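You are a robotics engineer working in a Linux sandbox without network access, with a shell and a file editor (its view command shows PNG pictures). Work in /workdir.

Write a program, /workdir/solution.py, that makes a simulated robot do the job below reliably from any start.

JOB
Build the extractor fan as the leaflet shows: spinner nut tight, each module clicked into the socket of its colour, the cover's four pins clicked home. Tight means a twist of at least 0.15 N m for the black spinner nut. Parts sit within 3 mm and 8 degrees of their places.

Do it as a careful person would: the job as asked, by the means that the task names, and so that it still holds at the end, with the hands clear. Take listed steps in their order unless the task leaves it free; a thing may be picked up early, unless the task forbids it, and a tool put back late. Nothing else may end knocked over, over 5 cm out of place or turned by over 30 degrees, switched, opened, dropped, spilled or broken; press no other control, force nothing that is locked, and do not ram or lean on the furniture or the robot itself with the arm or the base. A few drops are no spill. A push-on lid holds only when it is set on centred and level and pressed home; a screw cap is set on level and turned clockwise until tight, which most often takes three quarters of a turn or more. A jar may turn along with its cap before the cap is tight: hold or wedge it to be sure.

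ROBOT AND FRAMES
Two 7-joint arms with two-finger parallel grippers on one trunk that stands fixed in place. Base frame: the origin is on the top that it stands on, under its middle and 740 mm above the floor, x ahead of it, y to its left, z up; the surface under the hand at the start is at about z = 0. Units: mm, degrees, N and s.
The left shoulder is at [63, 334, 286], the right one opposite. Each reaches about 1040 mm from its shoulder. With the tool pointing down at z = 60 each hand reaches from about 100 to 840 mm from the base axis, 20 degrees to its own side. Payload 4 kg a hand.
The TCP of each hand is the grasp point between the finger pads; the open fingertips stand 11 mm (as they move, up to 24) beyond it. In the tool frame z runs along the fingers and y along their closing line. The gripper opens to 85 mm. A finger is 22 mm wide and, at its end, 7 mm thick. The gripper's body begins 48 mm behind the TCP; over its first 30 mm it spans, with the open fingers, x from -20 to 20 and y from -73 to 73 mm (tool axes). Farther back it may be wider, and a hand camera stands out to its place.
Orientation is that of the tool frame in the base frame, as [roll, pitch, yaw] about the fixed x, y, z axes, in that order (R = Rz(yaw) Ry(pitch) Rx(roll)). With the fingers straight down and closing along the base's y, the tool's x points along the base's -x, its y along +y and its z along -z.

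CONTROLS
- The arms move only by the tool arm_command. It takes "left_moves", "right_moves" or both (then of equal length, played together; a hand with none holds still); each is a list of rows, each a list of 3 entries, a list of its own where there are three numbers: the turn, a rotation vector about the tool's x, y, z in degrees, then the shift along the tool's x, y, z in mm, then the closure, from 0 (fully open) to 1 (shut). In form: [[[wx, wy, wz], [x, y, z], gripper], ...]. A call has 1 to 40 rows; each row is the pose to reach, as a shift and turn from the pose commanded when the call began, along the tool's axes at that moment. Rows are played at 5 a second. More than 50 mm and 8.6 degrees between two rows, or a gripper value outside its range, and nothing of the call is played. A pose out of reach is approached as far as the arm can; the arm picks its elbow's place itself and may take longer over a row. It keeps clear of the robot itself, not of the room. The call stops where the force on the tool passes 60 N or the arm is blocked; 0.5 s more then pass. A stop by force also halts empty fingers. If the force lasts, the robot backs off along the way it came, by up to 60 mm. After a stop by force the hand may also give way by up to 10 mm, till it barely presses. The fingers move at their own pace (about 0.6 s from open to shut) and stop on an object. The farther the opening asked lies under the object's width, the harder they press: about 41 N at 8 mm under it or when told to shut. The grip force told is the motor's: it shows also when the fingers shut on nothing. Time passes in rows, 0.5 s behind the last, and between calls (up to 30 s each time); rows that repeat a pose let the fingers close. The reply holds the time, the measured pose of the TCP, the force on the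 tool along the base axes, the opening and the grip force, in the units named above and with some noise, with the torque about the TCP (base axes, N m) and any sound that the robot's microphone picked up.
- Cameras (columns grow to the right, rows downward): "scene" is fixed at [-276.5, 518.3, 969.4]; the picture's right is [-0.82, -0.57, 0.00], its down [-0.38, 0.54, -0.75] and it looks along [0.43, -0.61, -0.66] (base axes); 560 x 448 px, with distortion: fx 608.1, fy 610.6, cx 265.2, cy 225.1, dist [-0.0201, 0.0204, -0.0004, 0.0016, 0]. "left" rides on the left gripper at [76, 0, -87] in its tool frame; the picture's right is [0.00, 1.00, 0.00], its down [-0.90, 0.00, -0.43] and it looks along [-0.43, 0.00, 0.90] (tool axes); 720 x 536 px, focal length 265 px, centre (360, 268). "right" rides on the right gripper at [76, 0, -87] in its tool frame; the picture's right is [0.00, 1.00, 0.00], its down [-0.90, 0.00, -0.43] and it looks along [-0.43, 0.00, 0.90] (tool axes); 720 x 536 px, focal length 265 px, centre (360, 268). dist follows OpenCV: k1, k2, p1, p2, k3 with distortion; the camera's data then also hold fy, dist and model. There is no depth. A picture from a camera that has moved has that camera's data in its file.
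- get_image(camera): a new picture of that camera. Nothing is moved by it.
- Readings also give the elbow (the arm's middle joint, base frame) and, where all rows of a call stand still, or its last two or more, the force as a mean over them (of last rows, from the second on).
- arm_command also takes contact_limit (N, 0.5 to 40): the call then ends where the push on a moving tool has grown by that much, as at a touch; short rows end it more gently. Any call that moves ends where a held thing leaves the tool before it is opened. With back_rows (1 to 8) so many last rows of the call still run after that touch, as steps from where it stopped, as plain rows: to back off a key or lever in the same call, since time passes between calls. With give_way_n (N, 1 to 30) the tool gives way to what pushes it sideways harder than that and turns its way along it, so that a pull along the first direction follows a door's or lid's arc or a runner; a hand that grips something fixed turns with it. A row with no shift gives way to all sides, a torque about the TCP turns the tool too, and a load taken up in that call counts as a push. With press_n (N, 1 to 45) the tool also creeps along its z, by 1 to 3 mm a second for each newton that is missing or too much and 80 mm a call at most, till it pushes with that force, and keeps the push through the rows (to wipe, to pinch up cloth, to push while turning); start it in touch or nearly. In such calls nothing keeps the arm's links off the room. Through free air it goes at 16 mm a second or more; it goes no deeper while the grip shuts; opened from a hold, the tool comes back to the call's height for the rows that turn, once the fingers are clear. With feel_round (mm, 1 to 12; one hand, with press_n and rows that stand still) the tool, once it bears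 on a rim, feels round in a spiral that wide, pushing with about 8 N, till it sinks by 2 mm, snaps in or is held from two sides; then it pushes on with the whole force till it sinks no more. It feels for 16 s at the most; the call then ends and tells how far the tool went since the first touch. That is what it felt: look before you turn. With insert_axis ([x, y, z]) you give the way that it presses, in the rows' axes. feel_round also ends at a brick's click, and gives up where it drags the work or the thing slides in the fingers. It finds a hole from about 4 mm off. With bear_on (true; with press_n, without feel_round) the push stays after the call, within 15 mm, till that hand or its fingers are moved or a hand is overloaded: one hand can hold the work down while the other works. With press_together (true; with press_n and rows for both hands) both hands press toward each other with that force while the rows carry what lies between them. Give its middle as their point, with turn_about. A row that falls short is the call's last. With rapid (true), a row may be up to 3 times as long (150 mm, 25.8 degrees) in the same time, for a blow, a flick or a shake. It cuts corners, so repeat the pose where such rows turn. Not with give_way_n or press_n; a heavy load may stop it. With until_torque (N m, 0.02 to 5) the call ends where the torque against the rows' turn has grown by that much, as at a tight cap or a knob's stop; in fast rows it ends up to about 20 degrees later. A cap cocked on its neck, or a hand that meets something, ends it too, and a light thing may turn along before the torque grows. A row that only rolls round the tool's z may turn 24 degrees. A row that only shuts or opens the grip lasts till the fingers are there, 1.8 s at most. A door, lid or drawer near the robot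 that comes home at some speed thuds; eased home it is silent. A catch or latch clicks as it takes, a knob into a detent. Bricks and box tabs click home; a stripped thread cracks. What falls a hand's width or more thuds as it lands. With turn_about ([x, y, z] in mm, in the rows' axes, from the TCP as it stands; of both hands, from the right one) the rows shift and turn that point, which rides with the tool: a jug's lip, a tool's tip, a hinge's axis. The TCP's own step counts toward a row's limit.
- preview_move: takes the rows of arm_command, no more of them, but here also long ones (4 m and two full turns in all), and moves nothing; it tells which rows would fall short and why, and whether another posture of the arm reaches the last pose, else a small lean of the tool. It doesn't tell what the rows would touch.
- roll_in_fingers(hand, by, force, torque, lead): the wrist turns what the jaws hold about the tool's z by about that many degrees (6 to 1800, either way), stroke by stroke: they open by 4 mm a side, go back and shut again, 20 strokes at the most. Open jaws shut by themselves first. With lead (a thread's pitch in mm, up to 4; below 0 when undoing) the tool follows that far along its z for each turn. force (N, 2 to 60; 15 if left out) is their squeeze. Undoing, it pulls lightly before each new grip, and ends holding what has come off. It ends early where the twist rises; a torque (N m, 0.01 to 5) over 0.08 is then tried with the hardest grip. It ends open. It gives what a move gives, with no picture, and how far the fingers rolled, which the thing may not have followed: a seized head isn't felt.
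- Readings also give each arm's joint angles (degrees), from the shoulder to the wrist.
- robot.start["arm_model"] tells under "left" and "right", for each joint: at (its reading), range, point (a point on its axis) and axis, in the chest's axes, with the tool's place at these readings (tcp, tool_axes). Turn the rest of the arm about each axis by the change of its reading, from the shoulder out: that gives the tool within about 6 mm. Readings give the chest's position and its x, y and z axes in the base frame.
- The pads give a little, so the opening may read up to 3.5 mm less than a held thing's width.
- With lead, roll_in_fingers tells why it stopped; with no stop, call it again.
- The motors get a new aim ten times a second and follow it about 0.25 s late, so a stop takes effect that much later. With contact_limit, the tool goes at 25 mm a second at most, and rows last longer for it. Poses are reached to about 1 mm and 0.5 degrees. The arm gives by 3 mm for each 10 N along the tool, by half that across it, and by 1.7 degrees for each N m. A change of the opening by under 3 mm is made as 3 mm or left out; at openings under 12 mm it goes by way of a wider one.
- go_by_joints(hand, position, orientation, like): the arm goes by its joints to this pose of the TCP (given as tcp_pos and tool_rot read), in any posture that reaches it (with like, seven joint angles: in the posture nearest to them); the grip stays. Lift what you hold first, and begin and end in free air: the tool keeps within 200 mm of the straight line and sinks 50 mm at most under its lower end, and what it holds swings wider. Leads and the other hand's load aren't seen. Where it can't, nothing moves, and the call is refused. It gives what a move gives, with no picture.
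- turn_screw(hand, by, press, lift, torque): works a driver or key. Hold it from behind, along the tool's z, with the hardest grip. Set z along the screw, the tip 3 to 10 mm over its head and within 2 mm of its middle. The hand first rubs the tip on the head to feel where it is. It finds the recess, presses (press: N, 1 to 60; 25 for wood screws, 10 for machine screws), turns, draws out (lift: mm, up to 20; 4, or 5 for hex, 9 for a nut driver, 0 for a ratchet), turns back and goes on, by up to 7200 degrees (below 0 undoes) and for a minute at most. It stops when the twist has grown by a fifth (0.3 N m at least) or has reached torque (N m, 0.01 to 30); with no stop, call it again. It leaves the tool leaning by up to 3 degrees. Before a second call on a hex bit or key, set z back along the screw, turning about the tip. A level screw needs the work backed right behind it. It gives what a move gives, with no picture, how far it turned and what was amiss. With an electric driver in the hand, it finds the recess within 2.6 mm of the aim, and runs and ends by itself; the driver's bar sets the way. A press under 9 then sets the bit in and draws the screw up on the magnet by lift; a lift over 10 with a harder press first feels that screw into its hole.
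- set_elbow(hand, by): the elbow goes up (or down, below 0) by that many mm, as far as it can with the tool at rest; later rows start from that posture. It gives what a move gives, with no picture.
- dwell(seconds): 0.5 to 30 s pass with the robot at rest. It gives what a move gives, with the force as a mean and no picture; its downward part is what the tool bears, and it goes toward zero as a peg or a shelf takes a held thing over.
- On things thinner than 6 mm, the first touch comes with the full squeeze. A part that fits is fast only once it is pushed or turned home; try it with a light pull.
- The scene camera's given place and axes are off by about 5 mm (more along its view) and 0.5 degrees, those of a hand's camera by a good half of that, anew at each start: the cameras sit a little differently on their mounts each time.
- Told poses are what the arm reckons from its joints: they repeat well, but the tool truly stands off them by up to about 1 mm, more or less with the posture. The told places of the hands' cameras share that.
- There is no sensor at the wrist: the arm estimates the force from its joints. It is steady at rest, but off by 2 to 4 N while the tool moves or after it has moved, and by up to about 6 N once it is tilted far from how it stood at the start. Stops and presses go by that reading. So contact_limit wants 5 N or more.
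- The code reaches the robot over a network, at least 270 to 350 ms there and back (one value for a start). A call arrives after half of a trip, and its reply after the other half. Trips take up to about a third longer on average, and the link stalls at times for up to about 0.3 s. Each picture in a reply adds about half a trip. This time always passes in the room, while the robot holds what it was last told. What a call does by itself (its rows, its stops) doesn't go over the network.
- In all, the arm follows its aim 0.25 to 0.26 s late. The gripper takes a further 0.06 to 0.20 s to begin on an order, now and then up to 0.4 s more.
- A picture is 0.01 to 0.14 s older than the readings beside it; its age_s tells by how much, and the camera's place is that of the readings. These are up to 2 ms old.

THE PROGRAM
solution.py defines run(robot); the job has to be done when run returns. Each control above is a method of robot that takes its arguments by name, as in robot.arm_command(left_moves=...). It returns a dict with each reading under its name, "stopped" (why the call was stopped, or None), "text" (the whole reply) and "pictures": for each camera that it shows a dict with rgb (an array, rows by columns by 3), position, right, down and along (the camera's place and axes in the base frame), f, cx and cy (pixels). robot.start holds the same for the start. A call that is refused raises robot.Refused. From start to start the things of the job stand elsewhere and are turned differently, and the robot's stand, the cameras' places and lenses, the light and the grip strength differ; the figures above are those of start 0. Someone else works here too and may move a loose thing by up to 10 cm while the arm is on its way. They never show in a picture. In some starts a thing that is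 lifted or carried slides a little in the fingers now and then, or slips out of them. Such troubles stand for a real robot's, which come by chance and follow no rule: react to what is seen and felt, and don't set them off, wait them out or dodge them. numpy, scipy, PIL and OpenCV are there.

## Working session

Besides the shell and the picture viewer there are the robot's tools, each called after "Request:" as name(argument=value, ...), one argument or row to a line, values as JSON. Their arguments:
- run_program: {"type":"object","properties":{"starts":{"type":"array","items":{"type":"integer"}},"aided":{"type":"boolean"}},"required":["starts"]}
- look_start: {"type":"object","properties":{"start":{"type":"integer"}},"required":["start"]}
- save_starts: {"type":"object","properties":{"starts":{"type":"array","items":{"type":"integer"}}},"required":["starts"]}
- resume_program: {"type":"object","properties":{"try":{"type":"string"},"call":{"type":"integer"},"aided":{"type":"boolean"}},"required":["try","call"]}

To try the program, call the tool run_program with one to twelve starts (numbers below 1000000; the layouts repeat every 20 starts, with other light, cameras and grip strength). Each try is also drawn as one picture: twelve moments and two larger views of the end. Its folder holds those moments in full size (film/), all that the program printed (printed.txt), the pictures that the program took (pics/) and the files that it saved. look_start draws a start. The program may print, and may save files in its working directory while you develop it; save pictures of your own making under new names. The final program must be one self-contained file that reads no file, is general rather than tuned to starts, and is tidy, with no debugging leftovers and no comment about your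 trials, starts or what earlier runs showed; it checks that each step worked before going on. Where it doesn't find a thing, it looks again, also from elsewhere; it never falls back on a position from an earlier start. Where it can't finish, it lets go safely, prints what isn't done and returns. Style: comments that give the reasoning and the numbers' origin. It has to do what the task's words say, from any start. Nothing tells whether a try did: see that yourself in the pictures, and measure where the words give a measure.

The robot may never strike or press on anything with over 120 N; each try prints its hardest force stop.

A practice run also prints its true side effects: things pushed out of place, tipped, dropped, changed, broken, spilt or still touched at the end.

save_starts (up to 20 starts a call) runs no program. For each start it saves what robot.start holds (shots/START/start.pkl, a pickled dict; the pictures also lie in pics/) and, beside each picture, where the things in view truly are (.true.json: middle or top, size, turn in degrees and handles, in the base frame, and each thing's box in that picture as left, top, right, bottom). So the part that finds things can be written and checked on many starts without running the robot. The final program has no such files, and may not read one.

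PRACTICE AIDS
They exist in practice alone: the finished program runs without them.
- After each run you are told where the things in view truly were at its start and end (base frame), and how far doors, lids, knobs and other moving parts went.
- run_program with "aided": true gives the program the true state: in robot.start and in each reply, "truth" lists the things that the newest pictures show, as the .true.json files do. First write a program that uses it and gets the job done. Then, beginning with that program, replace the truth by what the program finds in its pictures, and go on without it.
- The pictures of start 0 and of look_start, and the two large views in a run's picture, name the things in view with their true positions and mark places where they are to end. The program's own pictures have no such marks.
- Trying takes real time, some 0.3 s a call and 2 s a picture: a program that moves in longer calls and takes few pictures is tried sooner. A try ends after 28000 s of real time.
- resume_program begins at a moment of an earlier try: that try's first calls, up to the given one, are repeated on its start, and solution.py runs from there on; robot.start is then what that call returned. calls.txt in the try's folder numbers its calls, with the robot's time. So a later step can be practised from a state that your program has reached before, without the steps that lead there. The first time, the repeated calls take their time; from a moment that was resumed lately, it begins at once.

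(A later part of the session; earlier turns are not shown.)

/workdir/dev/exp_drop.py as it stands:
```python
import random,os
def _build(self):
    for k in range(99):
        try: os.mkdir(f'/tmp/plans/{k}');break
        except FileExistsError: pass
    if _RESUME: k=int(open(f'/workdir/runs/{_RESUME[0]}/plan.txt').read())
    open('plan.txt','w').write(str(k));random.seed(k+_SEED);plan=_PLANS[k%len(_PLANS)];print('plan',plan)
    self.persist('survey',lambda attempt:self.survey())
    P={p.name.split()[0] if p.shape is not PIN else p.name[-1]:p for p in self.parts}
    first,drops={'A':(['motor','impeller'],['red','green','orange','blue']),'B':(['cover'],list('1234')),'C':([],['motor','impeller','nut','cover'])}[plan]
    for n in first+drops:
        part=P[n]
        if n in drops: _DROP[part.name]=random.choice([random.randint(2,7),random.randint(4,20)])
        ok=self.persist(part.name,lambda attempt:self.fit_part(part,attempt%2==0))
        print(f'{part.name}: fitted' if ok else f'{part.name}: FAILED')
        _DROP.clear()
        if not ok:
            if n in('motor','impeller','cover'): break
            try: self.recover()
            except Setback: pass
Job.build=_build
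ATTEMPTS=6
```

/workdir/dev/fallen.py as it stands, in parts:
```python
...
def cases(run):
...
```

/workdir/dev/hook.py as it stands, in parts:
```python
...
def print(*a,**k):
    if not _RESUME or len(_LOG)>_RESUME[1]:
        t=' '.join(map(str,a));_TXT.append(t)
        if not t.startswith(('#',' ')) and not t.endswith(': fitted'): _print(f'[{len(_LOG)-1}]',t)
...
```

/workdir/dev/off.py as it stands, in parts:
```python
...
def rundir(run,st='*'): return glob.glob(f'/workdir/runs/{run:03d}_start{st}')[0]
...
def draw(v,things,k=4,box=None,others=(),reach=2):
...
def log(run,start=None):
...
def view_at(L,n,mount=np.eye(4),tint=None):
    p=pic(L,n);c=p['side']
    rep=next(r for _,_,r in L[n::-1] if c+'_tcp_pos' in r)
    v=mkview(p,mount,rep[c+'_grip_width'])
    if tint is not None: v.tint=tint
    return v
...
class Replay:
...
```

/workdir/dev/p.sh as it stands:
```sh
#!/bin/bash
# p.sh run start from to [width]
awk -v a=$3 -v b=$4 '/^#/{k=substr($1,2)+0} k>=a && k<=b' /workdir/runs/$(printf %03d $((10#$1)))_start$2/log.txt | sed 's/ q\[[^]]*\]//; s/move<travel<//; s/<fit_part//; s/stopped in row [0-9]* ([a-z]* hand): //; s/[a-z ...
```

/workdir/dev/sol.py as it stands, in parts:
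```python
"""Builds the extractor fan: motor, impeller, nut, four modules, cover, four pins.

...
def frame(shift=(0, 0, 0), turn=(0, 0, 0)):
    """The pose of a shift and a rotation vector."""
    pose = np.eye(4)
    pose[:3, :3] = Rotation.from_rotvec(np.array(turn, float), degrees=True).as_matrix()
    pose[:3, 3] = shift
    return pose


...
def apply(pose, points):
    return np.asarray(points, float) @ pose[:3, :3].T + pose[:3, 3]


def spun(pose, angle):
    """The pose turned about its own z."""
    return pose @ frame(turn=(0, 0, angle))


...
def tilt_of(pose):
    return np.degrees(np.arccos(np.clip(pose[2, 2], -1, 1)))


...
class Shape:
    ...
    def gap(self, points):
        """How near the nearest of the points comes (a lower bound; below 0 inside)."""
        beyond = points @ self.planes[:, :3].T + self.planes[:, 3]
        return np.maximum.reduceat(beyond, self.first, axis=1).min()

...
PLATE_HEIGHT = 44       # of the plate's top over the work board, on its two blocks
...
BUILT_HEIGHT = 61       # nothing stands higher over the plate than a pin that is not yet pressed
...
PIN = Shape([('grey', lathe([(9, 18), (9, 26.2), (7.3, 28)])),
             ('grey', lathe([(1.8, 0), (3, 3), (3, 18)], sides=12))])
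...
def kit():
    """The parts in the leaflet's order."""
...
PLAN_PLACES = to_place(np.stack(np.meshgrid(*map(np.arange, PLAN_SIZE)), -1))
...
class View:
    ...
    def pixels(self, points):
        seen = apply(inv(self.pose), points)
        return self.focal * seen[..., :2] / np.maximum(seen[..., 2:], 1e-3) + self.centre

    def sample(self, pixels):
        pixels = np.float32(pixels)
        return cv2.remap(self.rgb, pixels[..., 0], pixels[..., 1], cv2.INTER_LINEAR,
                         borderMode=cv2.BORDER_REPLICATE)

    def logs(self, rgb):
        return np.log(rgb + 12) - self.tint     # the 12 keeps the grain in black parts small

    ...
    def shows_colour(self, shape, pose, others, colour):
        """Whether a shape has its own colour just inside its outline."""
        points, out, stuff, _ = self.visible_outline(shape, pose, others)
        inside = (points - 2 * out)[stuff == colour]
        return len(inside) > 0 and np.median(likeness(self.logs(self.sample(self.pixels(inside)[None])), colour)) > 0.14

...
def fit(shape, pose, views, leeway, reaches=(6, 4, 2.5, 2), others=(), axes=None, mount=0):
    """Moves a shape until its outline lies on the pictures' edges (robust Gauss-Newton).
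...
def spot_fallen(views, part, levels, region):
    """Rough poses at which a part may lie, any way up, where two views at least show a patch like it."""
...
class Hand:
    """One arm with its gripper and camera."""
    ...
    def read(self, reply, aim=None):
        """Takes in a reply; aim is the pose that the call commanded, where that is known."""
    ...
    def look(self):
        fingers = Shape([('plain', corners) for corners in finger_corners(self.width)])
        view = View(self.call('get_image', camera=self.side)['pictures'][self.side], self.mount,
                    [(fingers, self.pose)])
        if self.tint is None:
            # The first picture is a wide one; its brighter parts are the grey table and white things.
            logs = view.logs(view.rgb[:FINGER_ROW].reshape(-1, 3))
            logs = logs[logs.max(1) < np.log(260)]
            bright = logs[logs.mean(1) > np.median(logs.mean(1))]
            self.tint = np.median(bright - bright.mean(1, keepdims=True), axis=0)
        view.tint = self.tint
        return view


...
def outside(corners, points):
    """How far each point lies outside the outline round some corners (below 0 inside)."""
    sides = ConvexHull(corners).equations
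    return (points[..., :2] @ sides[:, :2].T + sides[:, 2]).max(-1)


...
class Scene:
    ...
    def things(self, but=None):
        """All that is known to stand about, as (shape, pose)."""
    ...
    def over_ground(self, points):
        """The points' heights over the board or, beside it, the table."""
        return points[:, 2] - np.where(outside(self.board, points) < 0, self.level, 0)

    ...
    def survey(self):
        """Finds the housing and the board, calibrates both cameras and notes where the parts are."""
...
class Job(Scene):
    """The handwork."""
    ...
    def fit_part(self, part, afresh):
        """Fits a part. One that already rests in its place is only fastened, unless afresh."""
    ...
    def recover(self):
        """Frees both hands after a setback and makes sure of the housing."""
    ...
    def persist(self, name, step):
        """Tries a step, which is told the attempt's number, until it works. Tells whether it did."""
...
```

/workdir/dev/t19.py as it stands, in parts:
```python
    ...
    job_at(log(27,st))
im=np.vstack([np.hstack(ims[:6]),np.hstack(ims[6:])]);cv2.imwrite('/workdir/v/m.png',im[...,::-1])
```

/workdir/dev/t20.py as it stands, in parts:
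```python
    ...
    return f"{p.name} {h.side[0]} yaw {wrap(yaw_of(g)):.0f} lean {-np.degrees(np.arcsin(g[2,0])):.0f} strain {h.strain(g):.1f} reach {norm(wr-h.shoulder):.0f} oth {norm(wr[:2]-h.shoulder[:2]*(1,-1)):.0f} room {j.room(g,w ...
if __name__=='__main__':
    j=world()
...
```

```bash
cd /workdir; f(){ dev/p.sh "$@" | grep -v "look_at\|make_way\|raise_elbow\|fit track\|move<\|let_go" | uniq; }; f 28 22 139 290 130; echo; f 28 21 549 660 130
```

```text
#139 l set_in [322.8, -265.9, 158.8] y90 w0.0 
green module: the green module slipped out of the fingers
 true green humidi [338.0, -236.0, 62.0] yaw -22.0 tilt 90
 true folded green [456.0, 265.0, 40.0] yaw -89.0 tilt 0
 true green humidi [338.0, -236.0, 62.0] yaw -22.0 tilt 90
 true folded green [456.0, 265.0, 40.0] yaw -89.0 tilt 0
 true green humidi [338.0, -236.0, 62.0] yaw -22.0 tilt 90
 true folded green [456.0, 265.0, 40.0] yaw -89.0 tilt 0
 true green humidi [338.0, -236.0, 62.0] yaw -22.0 tilt 90
 made out green module n156 score 0.79 [ 339.1 -236.3 62.1] tilt 91 axis 69
#157 l take [339.5, -234.8, 110.2] y69 w38.0 
 true green humidi [338.0, -236.0, 62.0] yaw -22.0 tilt 90
 fit take green n158 sup 0.98 shown 0.95 at [ 332.7 -247.7 62.7] yaw 68.4 tilt 91.4 moved [-1.7 0.7 0.3]
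 fit take green n158 sup 1.00 shown 0.95 at [ 332.8 -247.7 62.7] yaw 68.6 tilt 91.4 moved [ 0.1 0. -0. ]
#160 l lower<take [337.9, -233.5, 85.6] y69 w38.0 7 
#161 l open_to<take [337.8, -233.7, 86.1] y69 w23.9 
green module: the green module has to be turned over first
#163 l set_down [338.1, -234.3, 157.1] y69 w23.9 
#165 l set_down [340.6, 0.2, 156.6] y135 w23.9 
#166 l lower<travel<set_down [340.8, -0.2, 63.0] y135 w23.9 12 
#167 l lower<set_down<recover [340.5, -0.1, 42.7] y135 w23.9 7 touch
 true green humidi [342.0, -1.0, 18.0] yaw 45.0 tilt 90
 true folded green [456.0, 265.0, 40.0] yaw -89.0 tilt 0
 made out green module n180 score 0.99 [341.1 -0.7 18.5] tilt 90 axis -45
#183 r take [362.6, -195.5, 184.9] y-100 w37.5 
#184 r take [350.9, -12.3, 67.9] y-44 w37.5 
 true green humidi [342.0, -1.0, 18.0] yaw 45.0 tilt 90
 true folded green [456.0, 265.0, 40.0] yaw -89.0 tilt 0
 fit take green n185 sup 0.96 shown 1.00 at [332.2 8.6 18.1] yaw -45.3 tilt 90.0 moved [ 0.2 0. -0.5]
 fit take green n185 sup 0.96 shown 1.00 at [332.3 8.6 18.1] yaw -45.5 tilt 90.0 moved [ 0.1 0.1 -0. ]
#187 r lower<take [351.3, -12.3, 37.2] y-44 w37.5 7 
#188 r open_to<take [351.3, -12.4, 37.3] y-44 w23.9 
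green module: the green module has to be turned over first
#191 r set_down [343.3, -2.7, 152.8] y-108 w23.9 
#192 r set_down [340.5, -0.1, 152.3] y-135 w23.9 
#193 r lower<travel<set_down [340.0, -0.4, 59.1] y-135 w23.9 12 
#194 r lower<set_down<recover [340.1, 0.1, 38.2] y-135 w23.9 7 touch
 true green humidi [327.0, -13.0, 22.0] yaw -46.0 tilt 180
 true folded green [456.0, 265.0, 40.0] yaw -89.0 tilt 0
 true green humidi [327.0, -13.0, 22.0] yaw -46.0 tilt 180
 made out green module n213 score 1.07 [327.6 -13.1 22.7] tilt 179 axis 118
#214 r take [338.2, -24.4, 74.4] y-46 w32.0 
 true green humidi [327.0, -13.0, 22.0] yaw -46.0 tilt 180
 fit take green n215 sup 0.97 shown 1.00 at [327.5 -13.3 35.9] yaw 44.1 tilt 179.3 moved [-0.2 -0.1 0.2]
 fit take green n215 sup 0.99 shown 1.00 at [327.5 -13.3 35.9] yaw 44.2 tilt 179.3 moved [-0.1 0. 0. ]
#217 r lower<take [338.4, -24.4, 39.1] y-45 w31.5 7 
#218 r open_to<take [338.5, -24.4, 39.3] y-45 w17.9 
green module: the green module has to be turned over first
#220 r set_down [338.3, -24.2, 153.4] y-45 w17.9 
#222 r set_down [340.1, -4.5, 152.2] y-120 w17.9 
#223 r set_down [340.3, -0.4, 152.0] y-135 w17.9 
#224 r lower<travel<set_down [339.8, -0.1, 58.3] y-135 w17.9 12 
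#225 r lower<set_down<recover [340.0, 0.3, 37.8] y-135 w17.9 7 touch
 true green humidi [328.0, -12.0, 21.0] yaw -172.0 tilt 90
 true folded green [456.0, 265.0, 40.0] yaw -89.0 tilt 0
 true green humidi [328.0, -12.0, 21.0] yaw -172.0 tilt 90
 made out green module n244 score 0.99 [328.7 -12.1 21.4] tilt 89 axis 44
#249 l take [390.5, 564.7, 279.5] y-145 w32.0 
#251 l take [357.3, 180.6, 188.6] y99 w32.0 
#252 l take [341.8, 0.8, 71.9] y44 w32.0 
 true green humidi [328.0, -12.0, 21.0] yaw -172.0 tilt 90
 fit take green n253 sup 0.93 shown 1.00 at [318.6 -21. 20.3] yaw -204.8 tilt 89.4 moved [-0.9 0.2 -1. ]
 fit take green n253 sup 1.00 shown 1.00 at [318.3 -21.1 20.3] yaw -204.5 tilt 89.4 moved [-0.2 -0.1 -0. ]
#255 l lower<take [340.4, 0.2, 38.9] y45 w32.0 7 
#256 l open_to<take [340.3, 0.2, 39.0] y45 w17.9 
green module: the green module has to be turned over first
#258 l set_down [340.1, 0.3, 154.6] y102 w17.9 
#259 l set_down [339.9, 0.2, 154.4] y120 w17.9 
#260 l lower<travel<set_down [339.5, -0.4, 61.0] y120 w17.9 12 
#261 l lower<set_down<recover [339.4, -0.7, 39.9] y120 w17.9 7 touch
 true green humidi [331.0, 15.0, 22.0] yaw -60.0 tilt 180
 true folded green [456.0, 265.0, 40.0] yaw -89.0 tilt 0
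 made out green module n276 score 1.06 [330.1 14.6 22.5] tilt 179 axis -111
#279 r take [351.5, -182.9, 185.9] y-108 w31.5 
#280 r take [338.2, 0.7, 74.1] y-60 w31.5 
 true green humidi [331.0, 15.0, 22.0] yaw -60.0 tilt 180
 true folded green [456.0, 265.0, 40.0] yaw -89.0 tilt 0
 fit take green n281 sup 0.98 shown 1.00 at [330.3 14.8 36.1] yaw 29.5 tilt 179.4 moved [0.1 0.1 0.6]
 fit take green n281 sup 1.00 shown 1.00 at [330.3 14.9 36.1] yaw 29.5 tilt 179.4 moved [ 0.1 0.1 -0. ]
#283 r lower<take [338.7, 1.2, 39.1] y-61 w31.5 7 
#284 r open_to<take [338.7, 1.1, 39.4] y-61 w17.9 
green module: the green module has to be turned over first
green module: FAILED
#289 r set_down [339.1, 0.6, 152.1] y-117 w17.9 
#290 r set_down [340.2, -0.2, 152.1] y-135 w17.9 

#549 l set_in [220.3, -139.4, 160.2] y92 w0.0 
orange module: the orange module slipped out of the fingers
 true orange termi [188.0, -85.0, 18.0] yaw 175.0 tilt 90
 made out orange module n570 score 0.71 [187.4 -84.2 17.2] tilt 94 axis -94
 true orange termi [188.0, -85.0, 18.0] yaw 175.0 tilt 90
 made out orange module n582 score 0.93 [189.1 -84.8 17.8] tilt 90 axis -94
#583 l take [189.7, -87.5, 66.5] y86 w38.0 
 true orange termi [188.0, -85.0, 18.0] yaw 175.0 tilt 90
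 fit take orange n584 sup 0.95 shown 1.00 at [189.9 -71.9 18.9] yaw -94.1 tilt 89.8 moved [-0.3 -0. 1.1]
 fit take orange n584 sup 0.96 shown 1.00 at [189.9 -71.8 18.9] yaw -93.9 tilt 89.8 moved [-0. 0.1 -0. ]
#586 l lower<take [189.4, -87.0, 42.0] y86 w38.0 7 
#587 l open_to<take [189.5, -87.2, 42.4] y86 w24.1 
orange module: the orange module has to be turned over first
#589 l set_down [319.7, 0.3, 157.5] y135 w24.1 
#590 l lower<travel<set_down [320.1, 0.4, 64.4] y135 w24.1 12 
#591 l lower<set_down<recover [320.1, 0.1, 42.7] y135 w24.1 7 touch
 true orange termi [318.0, 2.0, 18.0] yaw -135.0 tilt 90
 made out orange module n604 score 0.99 [318.9 1.6 18.3] tilt 90 axis 135
#609 r take [307.1, 13.1, 66.0] y135 w37.6 
 true orange termi [318.0, 2.0, 18.0] yaw -135.0 tilt 90
 fit take orange n610 sup 0.00 shown 1.00 at [325.8 -7.8 17.6] yaw -225.3 tilt 89.5 moved [-2.3 -0.2 -0.5]
orange module: the orange module is no longer where it was seen
 true orange termi [318.0, 2.0, 18.0] yaw -135.0 tilt 90
 made out orange module n624 score 1.21 [316.3 1.8 18.2] tilt 89 axis 134
#625 r take [355.5, -89.7, 149.2] y-68 w37.6 
#627 r take [339.9, -55.0, 149.7] y-120 w37.6 OOR: row 9 (row 9: joint 4, 7 at its end (1 is at the shoulder); short by 4.0 mm and
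orange module: the right hand did not arrive: it fell short
 true orange termi [318.0, 2.0, 18.0] yaw -135.0 tilt 90
 made out orange module n646 score 1.18 [316.2 1.7 18.6] tilt 89 axis 134
#647 r take [352.8, -89.4, 149.6] y-68 w37.6 
#649 r take [306.8, 12.1, 67.7] y-46 w37.6 
 true orange termi [318.0, 2.0, 18.0] yaw -135.0 tilt 90
 fit take orange n650 sup 0.95 shown 1.00 at [325.5 -7.9 18.1] yaw -225.0 tilt 89.1 moved [ 0.4 -0.1 -0.3]
 fit take orange n650 sup 0.99 shown 1.00 at [325. -8.4 18.1] yaw -226.5 tilt 89.1 moved [-0.6 -0.6 -0. ]
#652 r lower<take [305.8, 11.2, 39.5] y-46 w37.6 7 
#653 r open_to<take [305.9, 11.3, 40.0] y-47 w24.1 
orange module: the orange module has to be turned over first
orange module: FAILED
#655 r set_down [306.5, 12.1, 155.6] y-46 w24.1 
#657 r set_down [320.0, -0.4, 152.8] y-75 w24.1 
#658 r lower<travel<set_down [320.0, -0.1, 58.9] y-75 w24.1 12 
#659 r lower<set_down<recover [320.3, 0.3, 37.5] y-75 w24.1 7 touch
```

```bash
cd /workdir/dev; cat > t21.py <<'E'
from off import *
def views_before(L,n,k=4):
    ns=[m for m in range(n+1) if L[m][0]=='get_image'][-k:]
    return [view_at(L,m) for m in ns]
def cut(v,at,r=24,k=3):
    u=v.pixels(np.array(at,float)).round().astype(int);s=int(r*v.focal/norm(v.pose[:3,3]-at))+4
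    im=cv2.getRectSubPix(np.uint8(v.rgb),(2*s,2*s),(float(u[0]),float(u[1])))
    return cv2.resize(im,(150,150),interpolation=cv2.INTER_CUBIC)
if __name__=='__main__':
    rows=[]
    for st,n,at in [(22,156,(338,-236,62)),(22,180,(342,-1,18)),(22,244,(328,-12,21)),(21,604,(318,2,18)),(24,290,(200,-486,35)),(26,152,(251,-136,106)),(30,382,(160,-403,9)),(23,52,(256,-222,37)),(21,210,(279,-180,66)),(27,126,(257,-219,74))]:
        L=log(28,st);rows.append(np.hstack([cut(v,at,45 if st in(23,27) else 24) for v in views_before(L,n)]))
    im=np.hstack([np.vstack(rows[:5]),np.vstack(rows[5:])]);cv2.imwrite('/workdir/v/m.png',im[...,::-1])
E
python t21.py; for s in "24 279 300" "26 139 160" "30 370 390" "23 38 56" "21 196 212" "27 113 130"; do ./p.sh 28 $s | grep "made\|true" | grep -v folded| uniq | head -2; done
```

```text
 true grey push pi [200.0, -486.0, 35.0] yaw -114.0 tilt 29
 made out pin 3 n292 score 0.27
 true grey push pi [252.0, -135.0, 106.0] yaw 44.0 tilt 180
 made out pin 2 n151 score 0.18
 true grey push pi [324.0, -420.0, 18.0] yaw -105.0 tilt 90
 true grey push pi [160.0, -403.0, 9.0] yaw 51.0 tilt 90
 true fan motor [256.0, -222.0, 37.0] yaw -26.0 tilt 105
 made out motor n56 score 0.21
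 true green humidi [280.0, -178.0, 66.0] yaw -111.0 tilt 88
 true black spinne [265.0, -210.0, 84.0] yaw -116.0 tilt 0
 made out nut n131 score 0.82 [ 265.2 -209.3 80.2] tilt 177 axis 143
```

View /workdir/v/m.png

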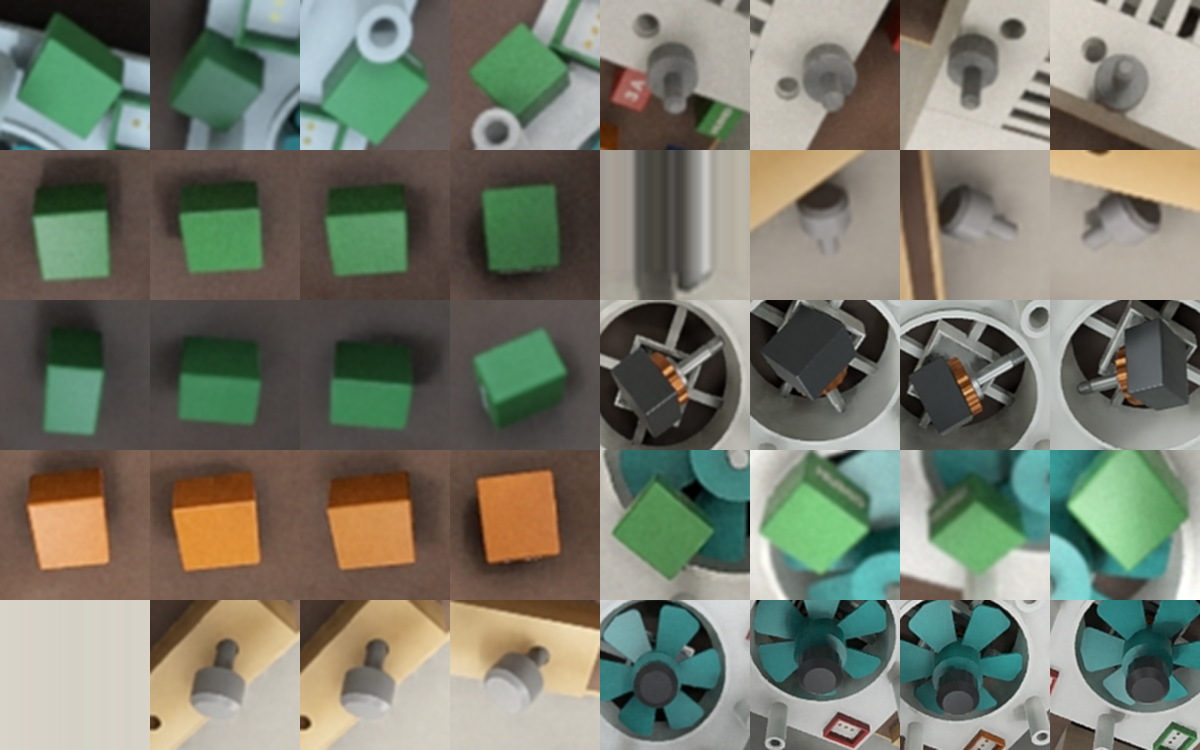

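```bash
cd /workdir/dev; cp sol.py sol028.py; mkdir -p cases; cat > dump_cases.py <<'E'
"""dump_cases.py run start : replays a drop experiment and stores every make_out call"""
from off import *
import random,io,contextlib
run,st=int(sys.argv[1]),int(sys.argv[2]);L=log(run,st);R=Replay(L);cases=[]
look=Hand.look
def _look(self):
    v=look(self);v.n=R.n;return v
Hand.look=_look
mo=Job.make_out
def _mo(self,views,part,*a):
    state=dict(housing=self.housing,rack=self.rack,board=self.board,level=self.level,parts=[(p.pose,p.seat) for p in self.parts],part=self.parts.index(part),
      views=[(v.n,v.pose.copy(),v.tint,v.hides[0][1]) for v in views],n=R.n,run=run,st=st,args=a)
    s,r=mo(self,views,part,*a);state['got']=(s,r);cases.append(state);return s,r
Job.make_out=_mo
plan=[l.split()[1] for l in open(rundir(run,st)+'/log.txt') if l.startswith('plan')][0]
src=open('exp_drop.py').read()
j=Job(R);sol.ATTEMPTS=int(src.split('ATTEMPTS=')[1].split()[0])
first,drops=eval(src.split('first,drops=')[1].split('\n')[0])
P={p.name.split()[0] if p.shape is not PIN else p.name[-1]:p for p in j.parts}
try:
  with contextlib.redirect_stdout(io.StringIO()):
    j.persist('survey',lambda a:j.survey())
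    for n in first+drops:
        part=P[n];ok=j.persist(part.name,lambda attempt:j.fit_part(part,attempt%2==0))
        if not ok:
            if n in('motor','impeller','cover'): break
            try: j.recover()
            except Setback: pass
except Done: pass
print(st,'replayed',R.n,'of',len(L)-1,'cases',len(cases))
pickle.dump(cases,open(f'cases/{run}_{st}.pkl','wb'))
E
time (for s in 21 22 23 24 25 26 27 28 29 30 31 32; do echo $s; done | OMP_NUM_THREADS=1 OPENBLAS_NUM_THREADS=1 xargs -P2 -n1 python dump_cases.py 28)
```

```text
22 replayed 396 of 396 cases 9
21 replayed 691 of 771 cases 29
23 replayed 261 of 261 cases 16
25 replayed 55 of 55 cases 0
26 replayed 661 of 661 cases 24
24 replayed 1196 of 1196 cases 35
27 replayed 374 of 374 cases 7
28 replayed 407 of 407 cases 11
29 replayed 447 of 447 cases 12
31 replayed 389 of 389 cases 8
32 replayed 145 of 145 cases 5
Still running in the background as job /tmp/bash_jobs.1000/8b4d3a763c36 (pid 7816).
```

```bash
cd /workdir/dev; cat > cases.py <<'E'
from off import *
import functools
_log=functools.lru_cache(None)(log)
def load(pat='*'):
    for f in sorted(glob.glob(f'/workdir/dev/cases/{pat}.pkl')):
        yield from pickle.load(open(f,'rb'))
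def scene(c):
    L=_log(c['run'],c['st']);j=Job(Replay(L))
    j.housing,j.rack,j.board,j.level=c['housing'],c['rack'],c['board'],c['level']
    for p,(pose,seat) in zip(j.parts,c['parts']): p.pose,p.seat=pose,seat
    views=[]
    for n,pose,tint,tool in c['views']:
        v=view_at(L,n,tint=tint);v.pose=pose.copy();v.hides=[(v.hides[0][0],tool)];views.append(v)
    return j,j.parts[c['part']],views
def truth(c):
    """the sought part's truth, and in how many of the views it is listed"""
    L=_log(c['run'],c['st']);part=kit()[c['part']];key=part.name.split()[0];seen=[]
    others=[apply(c['housing']@s if s is not None else p,(0,0,14)) for k,(p,s) in enumerate(c['parts']) if k>7 and k!=c['part'] and (p is not None)]
    for n,*_ in c['views']:
        for t in L[n][2].get('truth') or []:
            if key in t['name'].split() and t.get('centre') and 'shirt' not in t['name'] and (key!='pin' or all(norm(o-t['centre'])>6 for o in others)): seen.append(t)
    return (seen[-1],len(seen)) if seen else (None,0)
def judge(part,pose,t):
    if pose is None: return 'none'
    if t is None: return 'FALSE'
    e=norm(apply(pose,(0,0,part.height/2))-t['centre']);dt=abs(tilt_of(pose)-t['tilt'])
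    return 'ok' if e<4 and dt<20 else f'WRONG {e:.0f}mm {dt:.0f}deg'
if __name__=='__main__':
    for i,c in enumerate(load()):
        t,k=truth(c);part=kit()[c['part']];s,r=c['got']
        if k>=2 or r is not None: print(i,c['st'],c['n'],part.name,k,t and (t['centre'],t['tilt']),f'{s:.2f}',judge(part,r,t))
E
sleep 100; cat /tmp/bash_jobs.1000/8b4d3a763c36/stdout | tail -1; python cases.py | grep -v " ok$" | sed 's/\.0//g' | awk '{k=$2" "$4" "$5" "$7" "$8" "$9" "$NF; if(c[k]++<2) print}'; python cases.py | grep -c " ok$"
```

```text
30 replayed 876 of 876 cases 34
4 21 214 green module 4 ([280, -178, 66], 88) 0.71 WRONG 104mm 85deg
6 21 242 green module 4 ([280, -178, 66], 88) 0.60 none
7 21 280 green module 4 ([280, -178, 66], 88) 00 none
9 21 280 green module 4 ([280, -178, 66], 88) 0.62 WRONG 5mm 76deg
10 21 296 green module 4 ([280, -178, 66], 88) 0.64 WRONG 97mm 5deg
13 21 349 green module 4 ([279, -179, 66], 88) 0.47 none
14 21 391 green module 4 ([279, -179, 66], 88) 0.55 none
16 21 391 green module 4 ([279, -179, 66], 88) 0.62 WRONG 5mm 6deg
38 23 56 motor 4 ([256, -222, 37], 105) 0.21 none
39 23 95 motor 4 ([256, -222, 37], 105) 0.21 none
58 24 193 pin 2 4 ([324, -431, 18], 90) 0.58 none
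60 24 230 pin 2 4 ([324, -431, 18], 90) 0.68 WRONG 210mm 89deg
61 24 230 pin 2 4 ([324, -431, 18], 90) 0.35 none
63 24 292 pin 3 4 ([200, -486, 35], 29) 0.27 none
64 24 326 pin 3 4 ([200, -486, 35], 29) 0.43 none
88 24 1173 pin 4 8 ([200, -486, 35], 29) 0.89 WRONG 132mm 28deg
90 26 151 pin 2 4 ([252, -135, 106], 180) 0.18 none
91 26 174 pin 2 4 ([252, -135, 106], 180) 0.44 none
115 27 131 nut 4 ([265, -210, 84], 0) 0.82 WRONG 4mm 177deg
121 28 132 pin 2 4 ([266, -326, 23], 180) 0.22 none
124 28 205 pin 2 4 ([307, -419, 18], 90) 0.57 none
131 29 107 red module 4 ([310, -110, 18], 90) 0.83 WRONG 4mm 0deg
153 30 395 pin 4 4 ([160, -403, 9], 90) 0.37 none
154 30 414 pin 4 4 ([160, -403, 9], 90) 0.40 none
180 31 224 orange module 4 ([204, -156, 67], 60) 0.67 WRONG 2mm 43deg
181 31 251 orange module 4 ([204, -156, 67], 60) 0.83 WRONG 1mm 59deg
83
```

```bash
cd /workdir/dev; cat > diag.py <<'E'
from cases import *
C=list(load())
def diag(i,top=2):
    c=C[i];j,part,views=scene(c);t,k=truth(c);others=j.things(but=part)
    region=outside(j.board,PLAN_PLACES)<200
    G=spot_fallen(views,part,np.arange(6,j.level+PLATE_HEIGHT+BUILT_HEIGHT,8),region)
    spots=np.unique(np.round([apply(g,part.middle) for g in G]),axis=0) if G else np.zeros((1,3))
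    d=norm(spots-t['centre'],axis=1);print(i,part.name,t['centre'],t['tilt'],'spots',len(spots),'nearest',spots[d.argmin()]);out=[]
    for yaw,slant,spin in product(range(0,360,30),[t['tilt']],(0,90)[:len(part.widths)]):
        g=frame(t['centre'],(0,0,yaw))@spun(frame(turn=(0,slant,0)),spin)@frame((0,0,-part.height/2))
        close=[x for x in others if norm(x[1][:2,3]-g[:2,3])<170]
        m=fit(part.shape,g,views,(5,5,5,10,10,20),(9,6,3.5,2),close,frame(apply(g,part.middle)));out.append((m.overall,m))
    for _,m in sorted(out,key=lambda x:-x[0])[:top]:
        corners=apply(m.pose,part.shape.corners)
        print(f"    true-start: overall {m.overall:.2f} worst {m.support:.2f} shown {m.shown:.2f} at {apply(m.pose,(0,0,part.height/2)).round(1)} tilt {tilt_of(m.pose):.0f} gap {min([j.over_ground(corners).min()]+[o.gap(apply(inv(w),corners)) for o,w in close]):.1f} colour",[int(v.shows_colour(part.shape,m.pose,close,part.colour)) for v in views])
    return j,part,views,max(out,key=lambda x:x[0])[1],close
if __name__=='__main__':
    rows=[]
    for i in map(int,sys.argv[1:]):
        j,part,views,m,close=diag(i,1);row=[]
        for v in views:
            u=v.pixels(apply(m.pose,(0,0,part.height/2)));s=int(part.height*.8*v.focal/norm(v.pose[:3,3]-m.pose[:3,3]))+4
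            b=np.int32([u[0]-s,u[1]-s,u[0]+s,u[1]+s])
            row.append(cv2.resize(draw(v,[(part.shape,m.pose)],4,b,close),(150,150),interpolation=cv2.INTER_AREA) if b.min()>0 and b[2]<720 and b[3]<536 else np.zeros((150,150,3),np.uint8))
        rows.append(np.hstack(row))
    rows+=[rows[0]*0]*(len(rows)%2);h=len(rows)//2
    cv2.imwrite('/workdir/v/m.png',np.hstack([np.vstack(rows[:h]),np.vstack(rows[h:])])[...,::-1])
E
python diag.py 4 38 58 63 90 115 121 124 153 181
```

```text
4 green module [280.0, -178.0, 66.0] 88 spots 6 nearest [ 278. -178.   70.]
    true-start: overall 0.48 worst 0.34 shown 1.00 at [ 279.7 -179.3   68.2] tilt 90 gap 4.2 colour [1, 1, 1, 1]
38 motor [256.0, -222.0, 37.0] 105 spots 6 nearest [ 254. -222.   38.]
    true-start: overall 0.46 worst 0.40 shown 0.98 at [ 256.  -221.7   37.9] tilt 105 gap -7.2 colour [1, 1, 1, 1]
58 pin 2 [324.0, -431.0, 18.0] 90 spots 12 nearest [ 322. -426.   22.]
    true-start: overall 0.67 worst 0.29 shown 1.00 at [ 325.6 -430.9   18.2] tilt 90 gap 0.1 colour [1, 1, 1, 1]
63 pin 3 [200.0, -486.0, 35.0] 29 spots 12 nearest [ 208. -368.   46.]
    true-start: overall 0.67 worst 0.47 shown 1.00 at [ 200.2 -484.3   34.5] tilt 18 gap -8.3 colour [1, 1, 1, 1]
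90 pin 2 [252.0, -135.0, 106.0] 180 spots 12 nearest [260. -88.  86.]
    true-start: overall 0.95 worst 0.92 shown 1.00 at [ 252.1 -134.6  107.2] tilt 179 gap 1.3 colour [1, 1, 1, 1]
115 nut [265.0, -210.0, 84.0] 0 spots 12 nearest [ 260. -212.   78.]
    true-start: overall 0.88 worst 0.62 shown 0.99 at [ 265.2 -209.3   84.8] tilt 1 gap 5.1 colour [1, 1, 1, 0]
121 pin 2 [266.0, -326.0, 23.0] 180 spots 12 nearest [ 248. -242.    6.]
    true-start: overall 1.00 worst 1.00 shown 1.00 at [ 266.1 -324.9   22.4] tilt 173 gap -2.1 colour [1, 1, 0, 0]
124 pin 2 [307.0, -419.0, 18.0] 90 spots 12 nearest [ 300. -420.   14.]
    true-start: overall 0.64 worst 0.22 shown 1.00 at [ 307.4 -417.2   19.1] tilt 93 gap -0.2 colour [1, 1, 1, 1]
153 pin 4 [160.0, -403.0, 9.0] 90 spots 8 nearest [ 158. -400.    6.]
    true-start: overall 0.37 worst 0.32 shown 1.00 at [ 159.4 -402.5    4.2] tilt 75 gap -3.4 colour [1, 1, 1, 1]
181 orange module [204.0, -156.0, 67.0] 60 spots 6 nearest [ 208. -160.   70.]
    true-start: overall 0.88 worst 0.81 shown 0.69 at [ 202.8 -156.7   67.3] tilt 66 gap -1.0 colour [1, 1, 1, 1]
```

View /workdir/v/m.png

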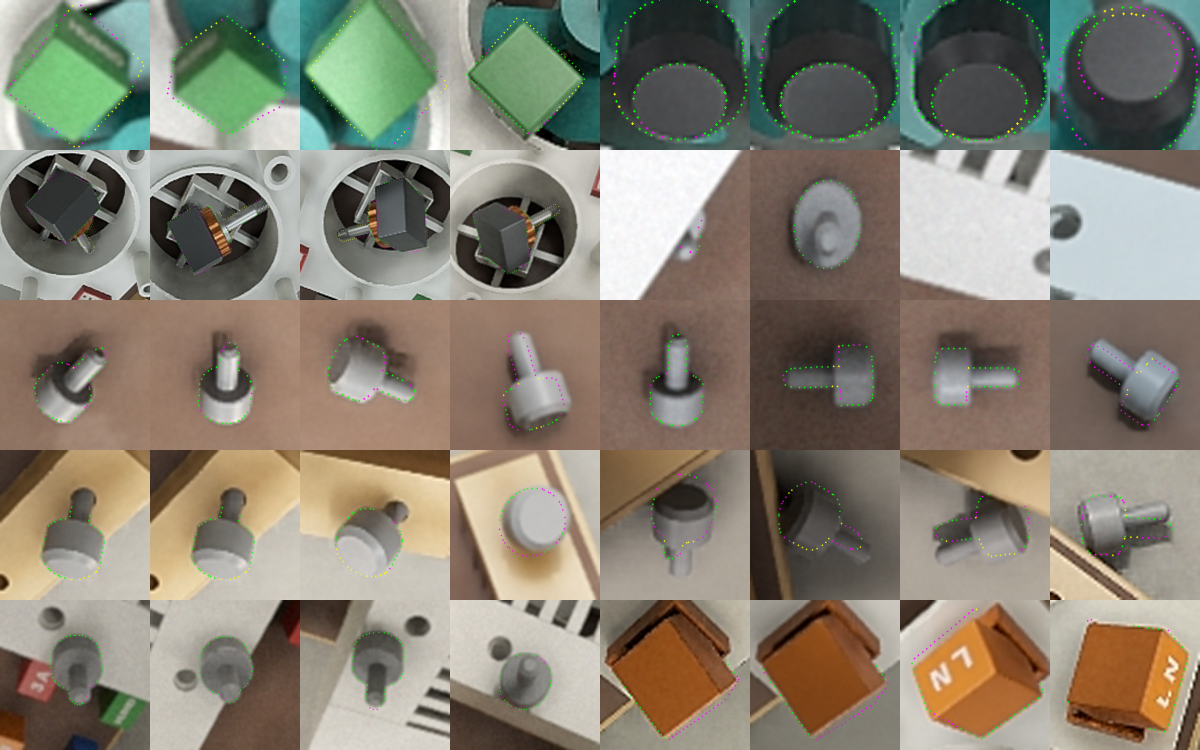

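```bash
cd /workdir/dev; cat > t22.py <<'E'
from cases import *
for i,c in enumerate(load()):
    part=kit()[c['part']];s,r=c['got']
    if 'module' not in part.name or r is None: continue
    t,k=truth(c)
    if not judge(part,r,t).startswith('ok'): continue
    j,part,views=scene(c);out=[]
    for pose in (r,r@frame((0,0,26),(180,0,0))):
        face=apply(pose,[[(x,y,26) for y in range(-8,9)] for x in (-6,-1.5,0,1.5,6)]);o=[]
        for v in views:
            sight=v.pose[:3,3]-face[2,8];cs=sight@pose[:3,2]/norm(sight)
            if cs>0.15:
                w=v.logs(v.sample(v.pixels(face))).min(2);o.append(f"{cs:.2f}:{w[1:4].mean()-w[[0,4]].mean(1).max():+.2f}")
        out.append(' '.join(o))
    print(i,c['st'],part.name[:3],t['tilt'],' | '.join(out))
E
python t22.py
```

```text
0 21 red 90  | 0.58:-0.05 0.24:-0.06
1 21 red 90  | 0.51:-0.04
2 21 red 90 0.49:+0.84 | 0.50:+0.01
3 21 red 0 0.82:+0.31 0.83:+0.35 0.80:+0.58 0.99:+0.56 | 
5 21 gre 88 0.72:+0.50 0.52:+0.34 | 
8 21 gre 88 0.35:+0.20 0.38:+0.23 | 0.16:-0.14
11 21 gre 88 0.71:+0.49 0.57:+0.15 | 
12 21 gre 88 0.17:-0.26 0.35:+0.20 | 0.47:-0.58 0.32:-0.05
15 21 gre 88 0.33:+0.05 0.36:+0.31 | 0.18:-0.08
19 21 gre 88 0.30:-0.03 0.34:+0.29 | 0.21:-0.09
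21 21 gre 88 0.28:+0.40 0.48:+0.36 | 0.35:-0.20 0.20:-0.26
22 21 gre 88 0.33:+0.36 0.52:-0.02 | 0.30:-0.02
23 21 gre 88 0.29:+0.39 0.47:+0.32 | 0.34:-0.13 0.18:-0.34
24 21 ora 90 0.45:-0.16 0.31:-0.31 | 
25 21 ora 90 0.48:-0.06 | 
26 21 ora 90  | 0.50:-0.07
27 21 ora 90 0.51:+0.44 | 0.47:-0.08 0.34:-0.03
28 21 ora 90 0.51:+0.32 | 0.46:-0.13 0.33:-0.15
29 22 red 7 0.79:+0.50 0.66:+0.56 0.94:+0.16 0.99:+0.31 | 
30 22 red 7 0.73:+0.49 0.73:+0.47 0.86:+0.22 0.91:+0.15 | 
31 22 gre 90 0.22:+0.06 | 0.54:-0.21
32 22 gre 90 0.50:-0.06 | 
33 22 gre 180  | 0.80:+0.01 0.81:-0.02 0.80:-0.02 0.90:-0.04
34 22 gre 90 0.52:-0.00 | 
35 22 gre 180  | 0.80:-0.04 0.80:-0.02 0.81:-0.02 0.99:-0.02
36 22 ora 0 0.81:+0.25 0.81:+0.67 0.82:+0.52 0.90:+0.25 | 
37 22 blu 0 0.78:+0.36 0.81:+0.71 0.80:+0.85 0.90:+0.59 | 
132 29 red 90 0.44:+0.49 | 0.20:-0.33 0.47:-0.24
133 29 red 0 0.80:+0.30 0.82:+0.58 0.79:+0.25 0.99:+0.42 | 
134 29 gre 0 0.84:+0.59 0.92:+0.66 0.80:+0.59 0.99:+0.45 | 
135 29 ora 180  | 0.76:-0.02 0.78:-0.19 0.98:-0.01 0.93:-0.05
136 29 ora 180  | 0.81:-0.06 0.80:-0.04 0.79:-0.05 0.99:-0.05
137 29 ora 90 0.29:+0.26 | 0.39:-0.04 0.28:-0.11
138 29 ora 90 0.28:+0.28 0.32:+0.83 | 0.31:-0.46
139 29 ora 0 0.81:+0.41 0.81:+0.57 0.81:+0.74 0.99:+0.61 | 
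140 29 blu 90  | 0.57:-0.05 0.41:-0.04
141 29 blu 90 0.22:+0.29 0.33:+0.75 | 0.43:-0.05 0.20:-0.16
142 29 blu 0 0.81:+0.42 0.80:+0.74 0.82:+0.81 0.99:+0.86 | 
177 31 red 0 0.89:+0.38 0.72:+0.46 0.87:+0.49 0.97:+0.34 | 
178 31 red 0 0.80:+0.34 0.91:+0.49 0.80:+0.36 0.96:+0.27 | 
179 31 gre 0 0.79:+0.48 0.91:+0.52 0.81:+0.50 1.00:+0.58 | 
182 31 ora 90 0.50:+0.57 | 
183 31 ora 0 0.81:+0.29 0.80:+0.58 0.81:+0.66 0.89:+0.50 | 
184 31 blu 0 0.82:+0.85 0.82:+1.04 0.82:+0.72 0.89:+0.56 | 
```

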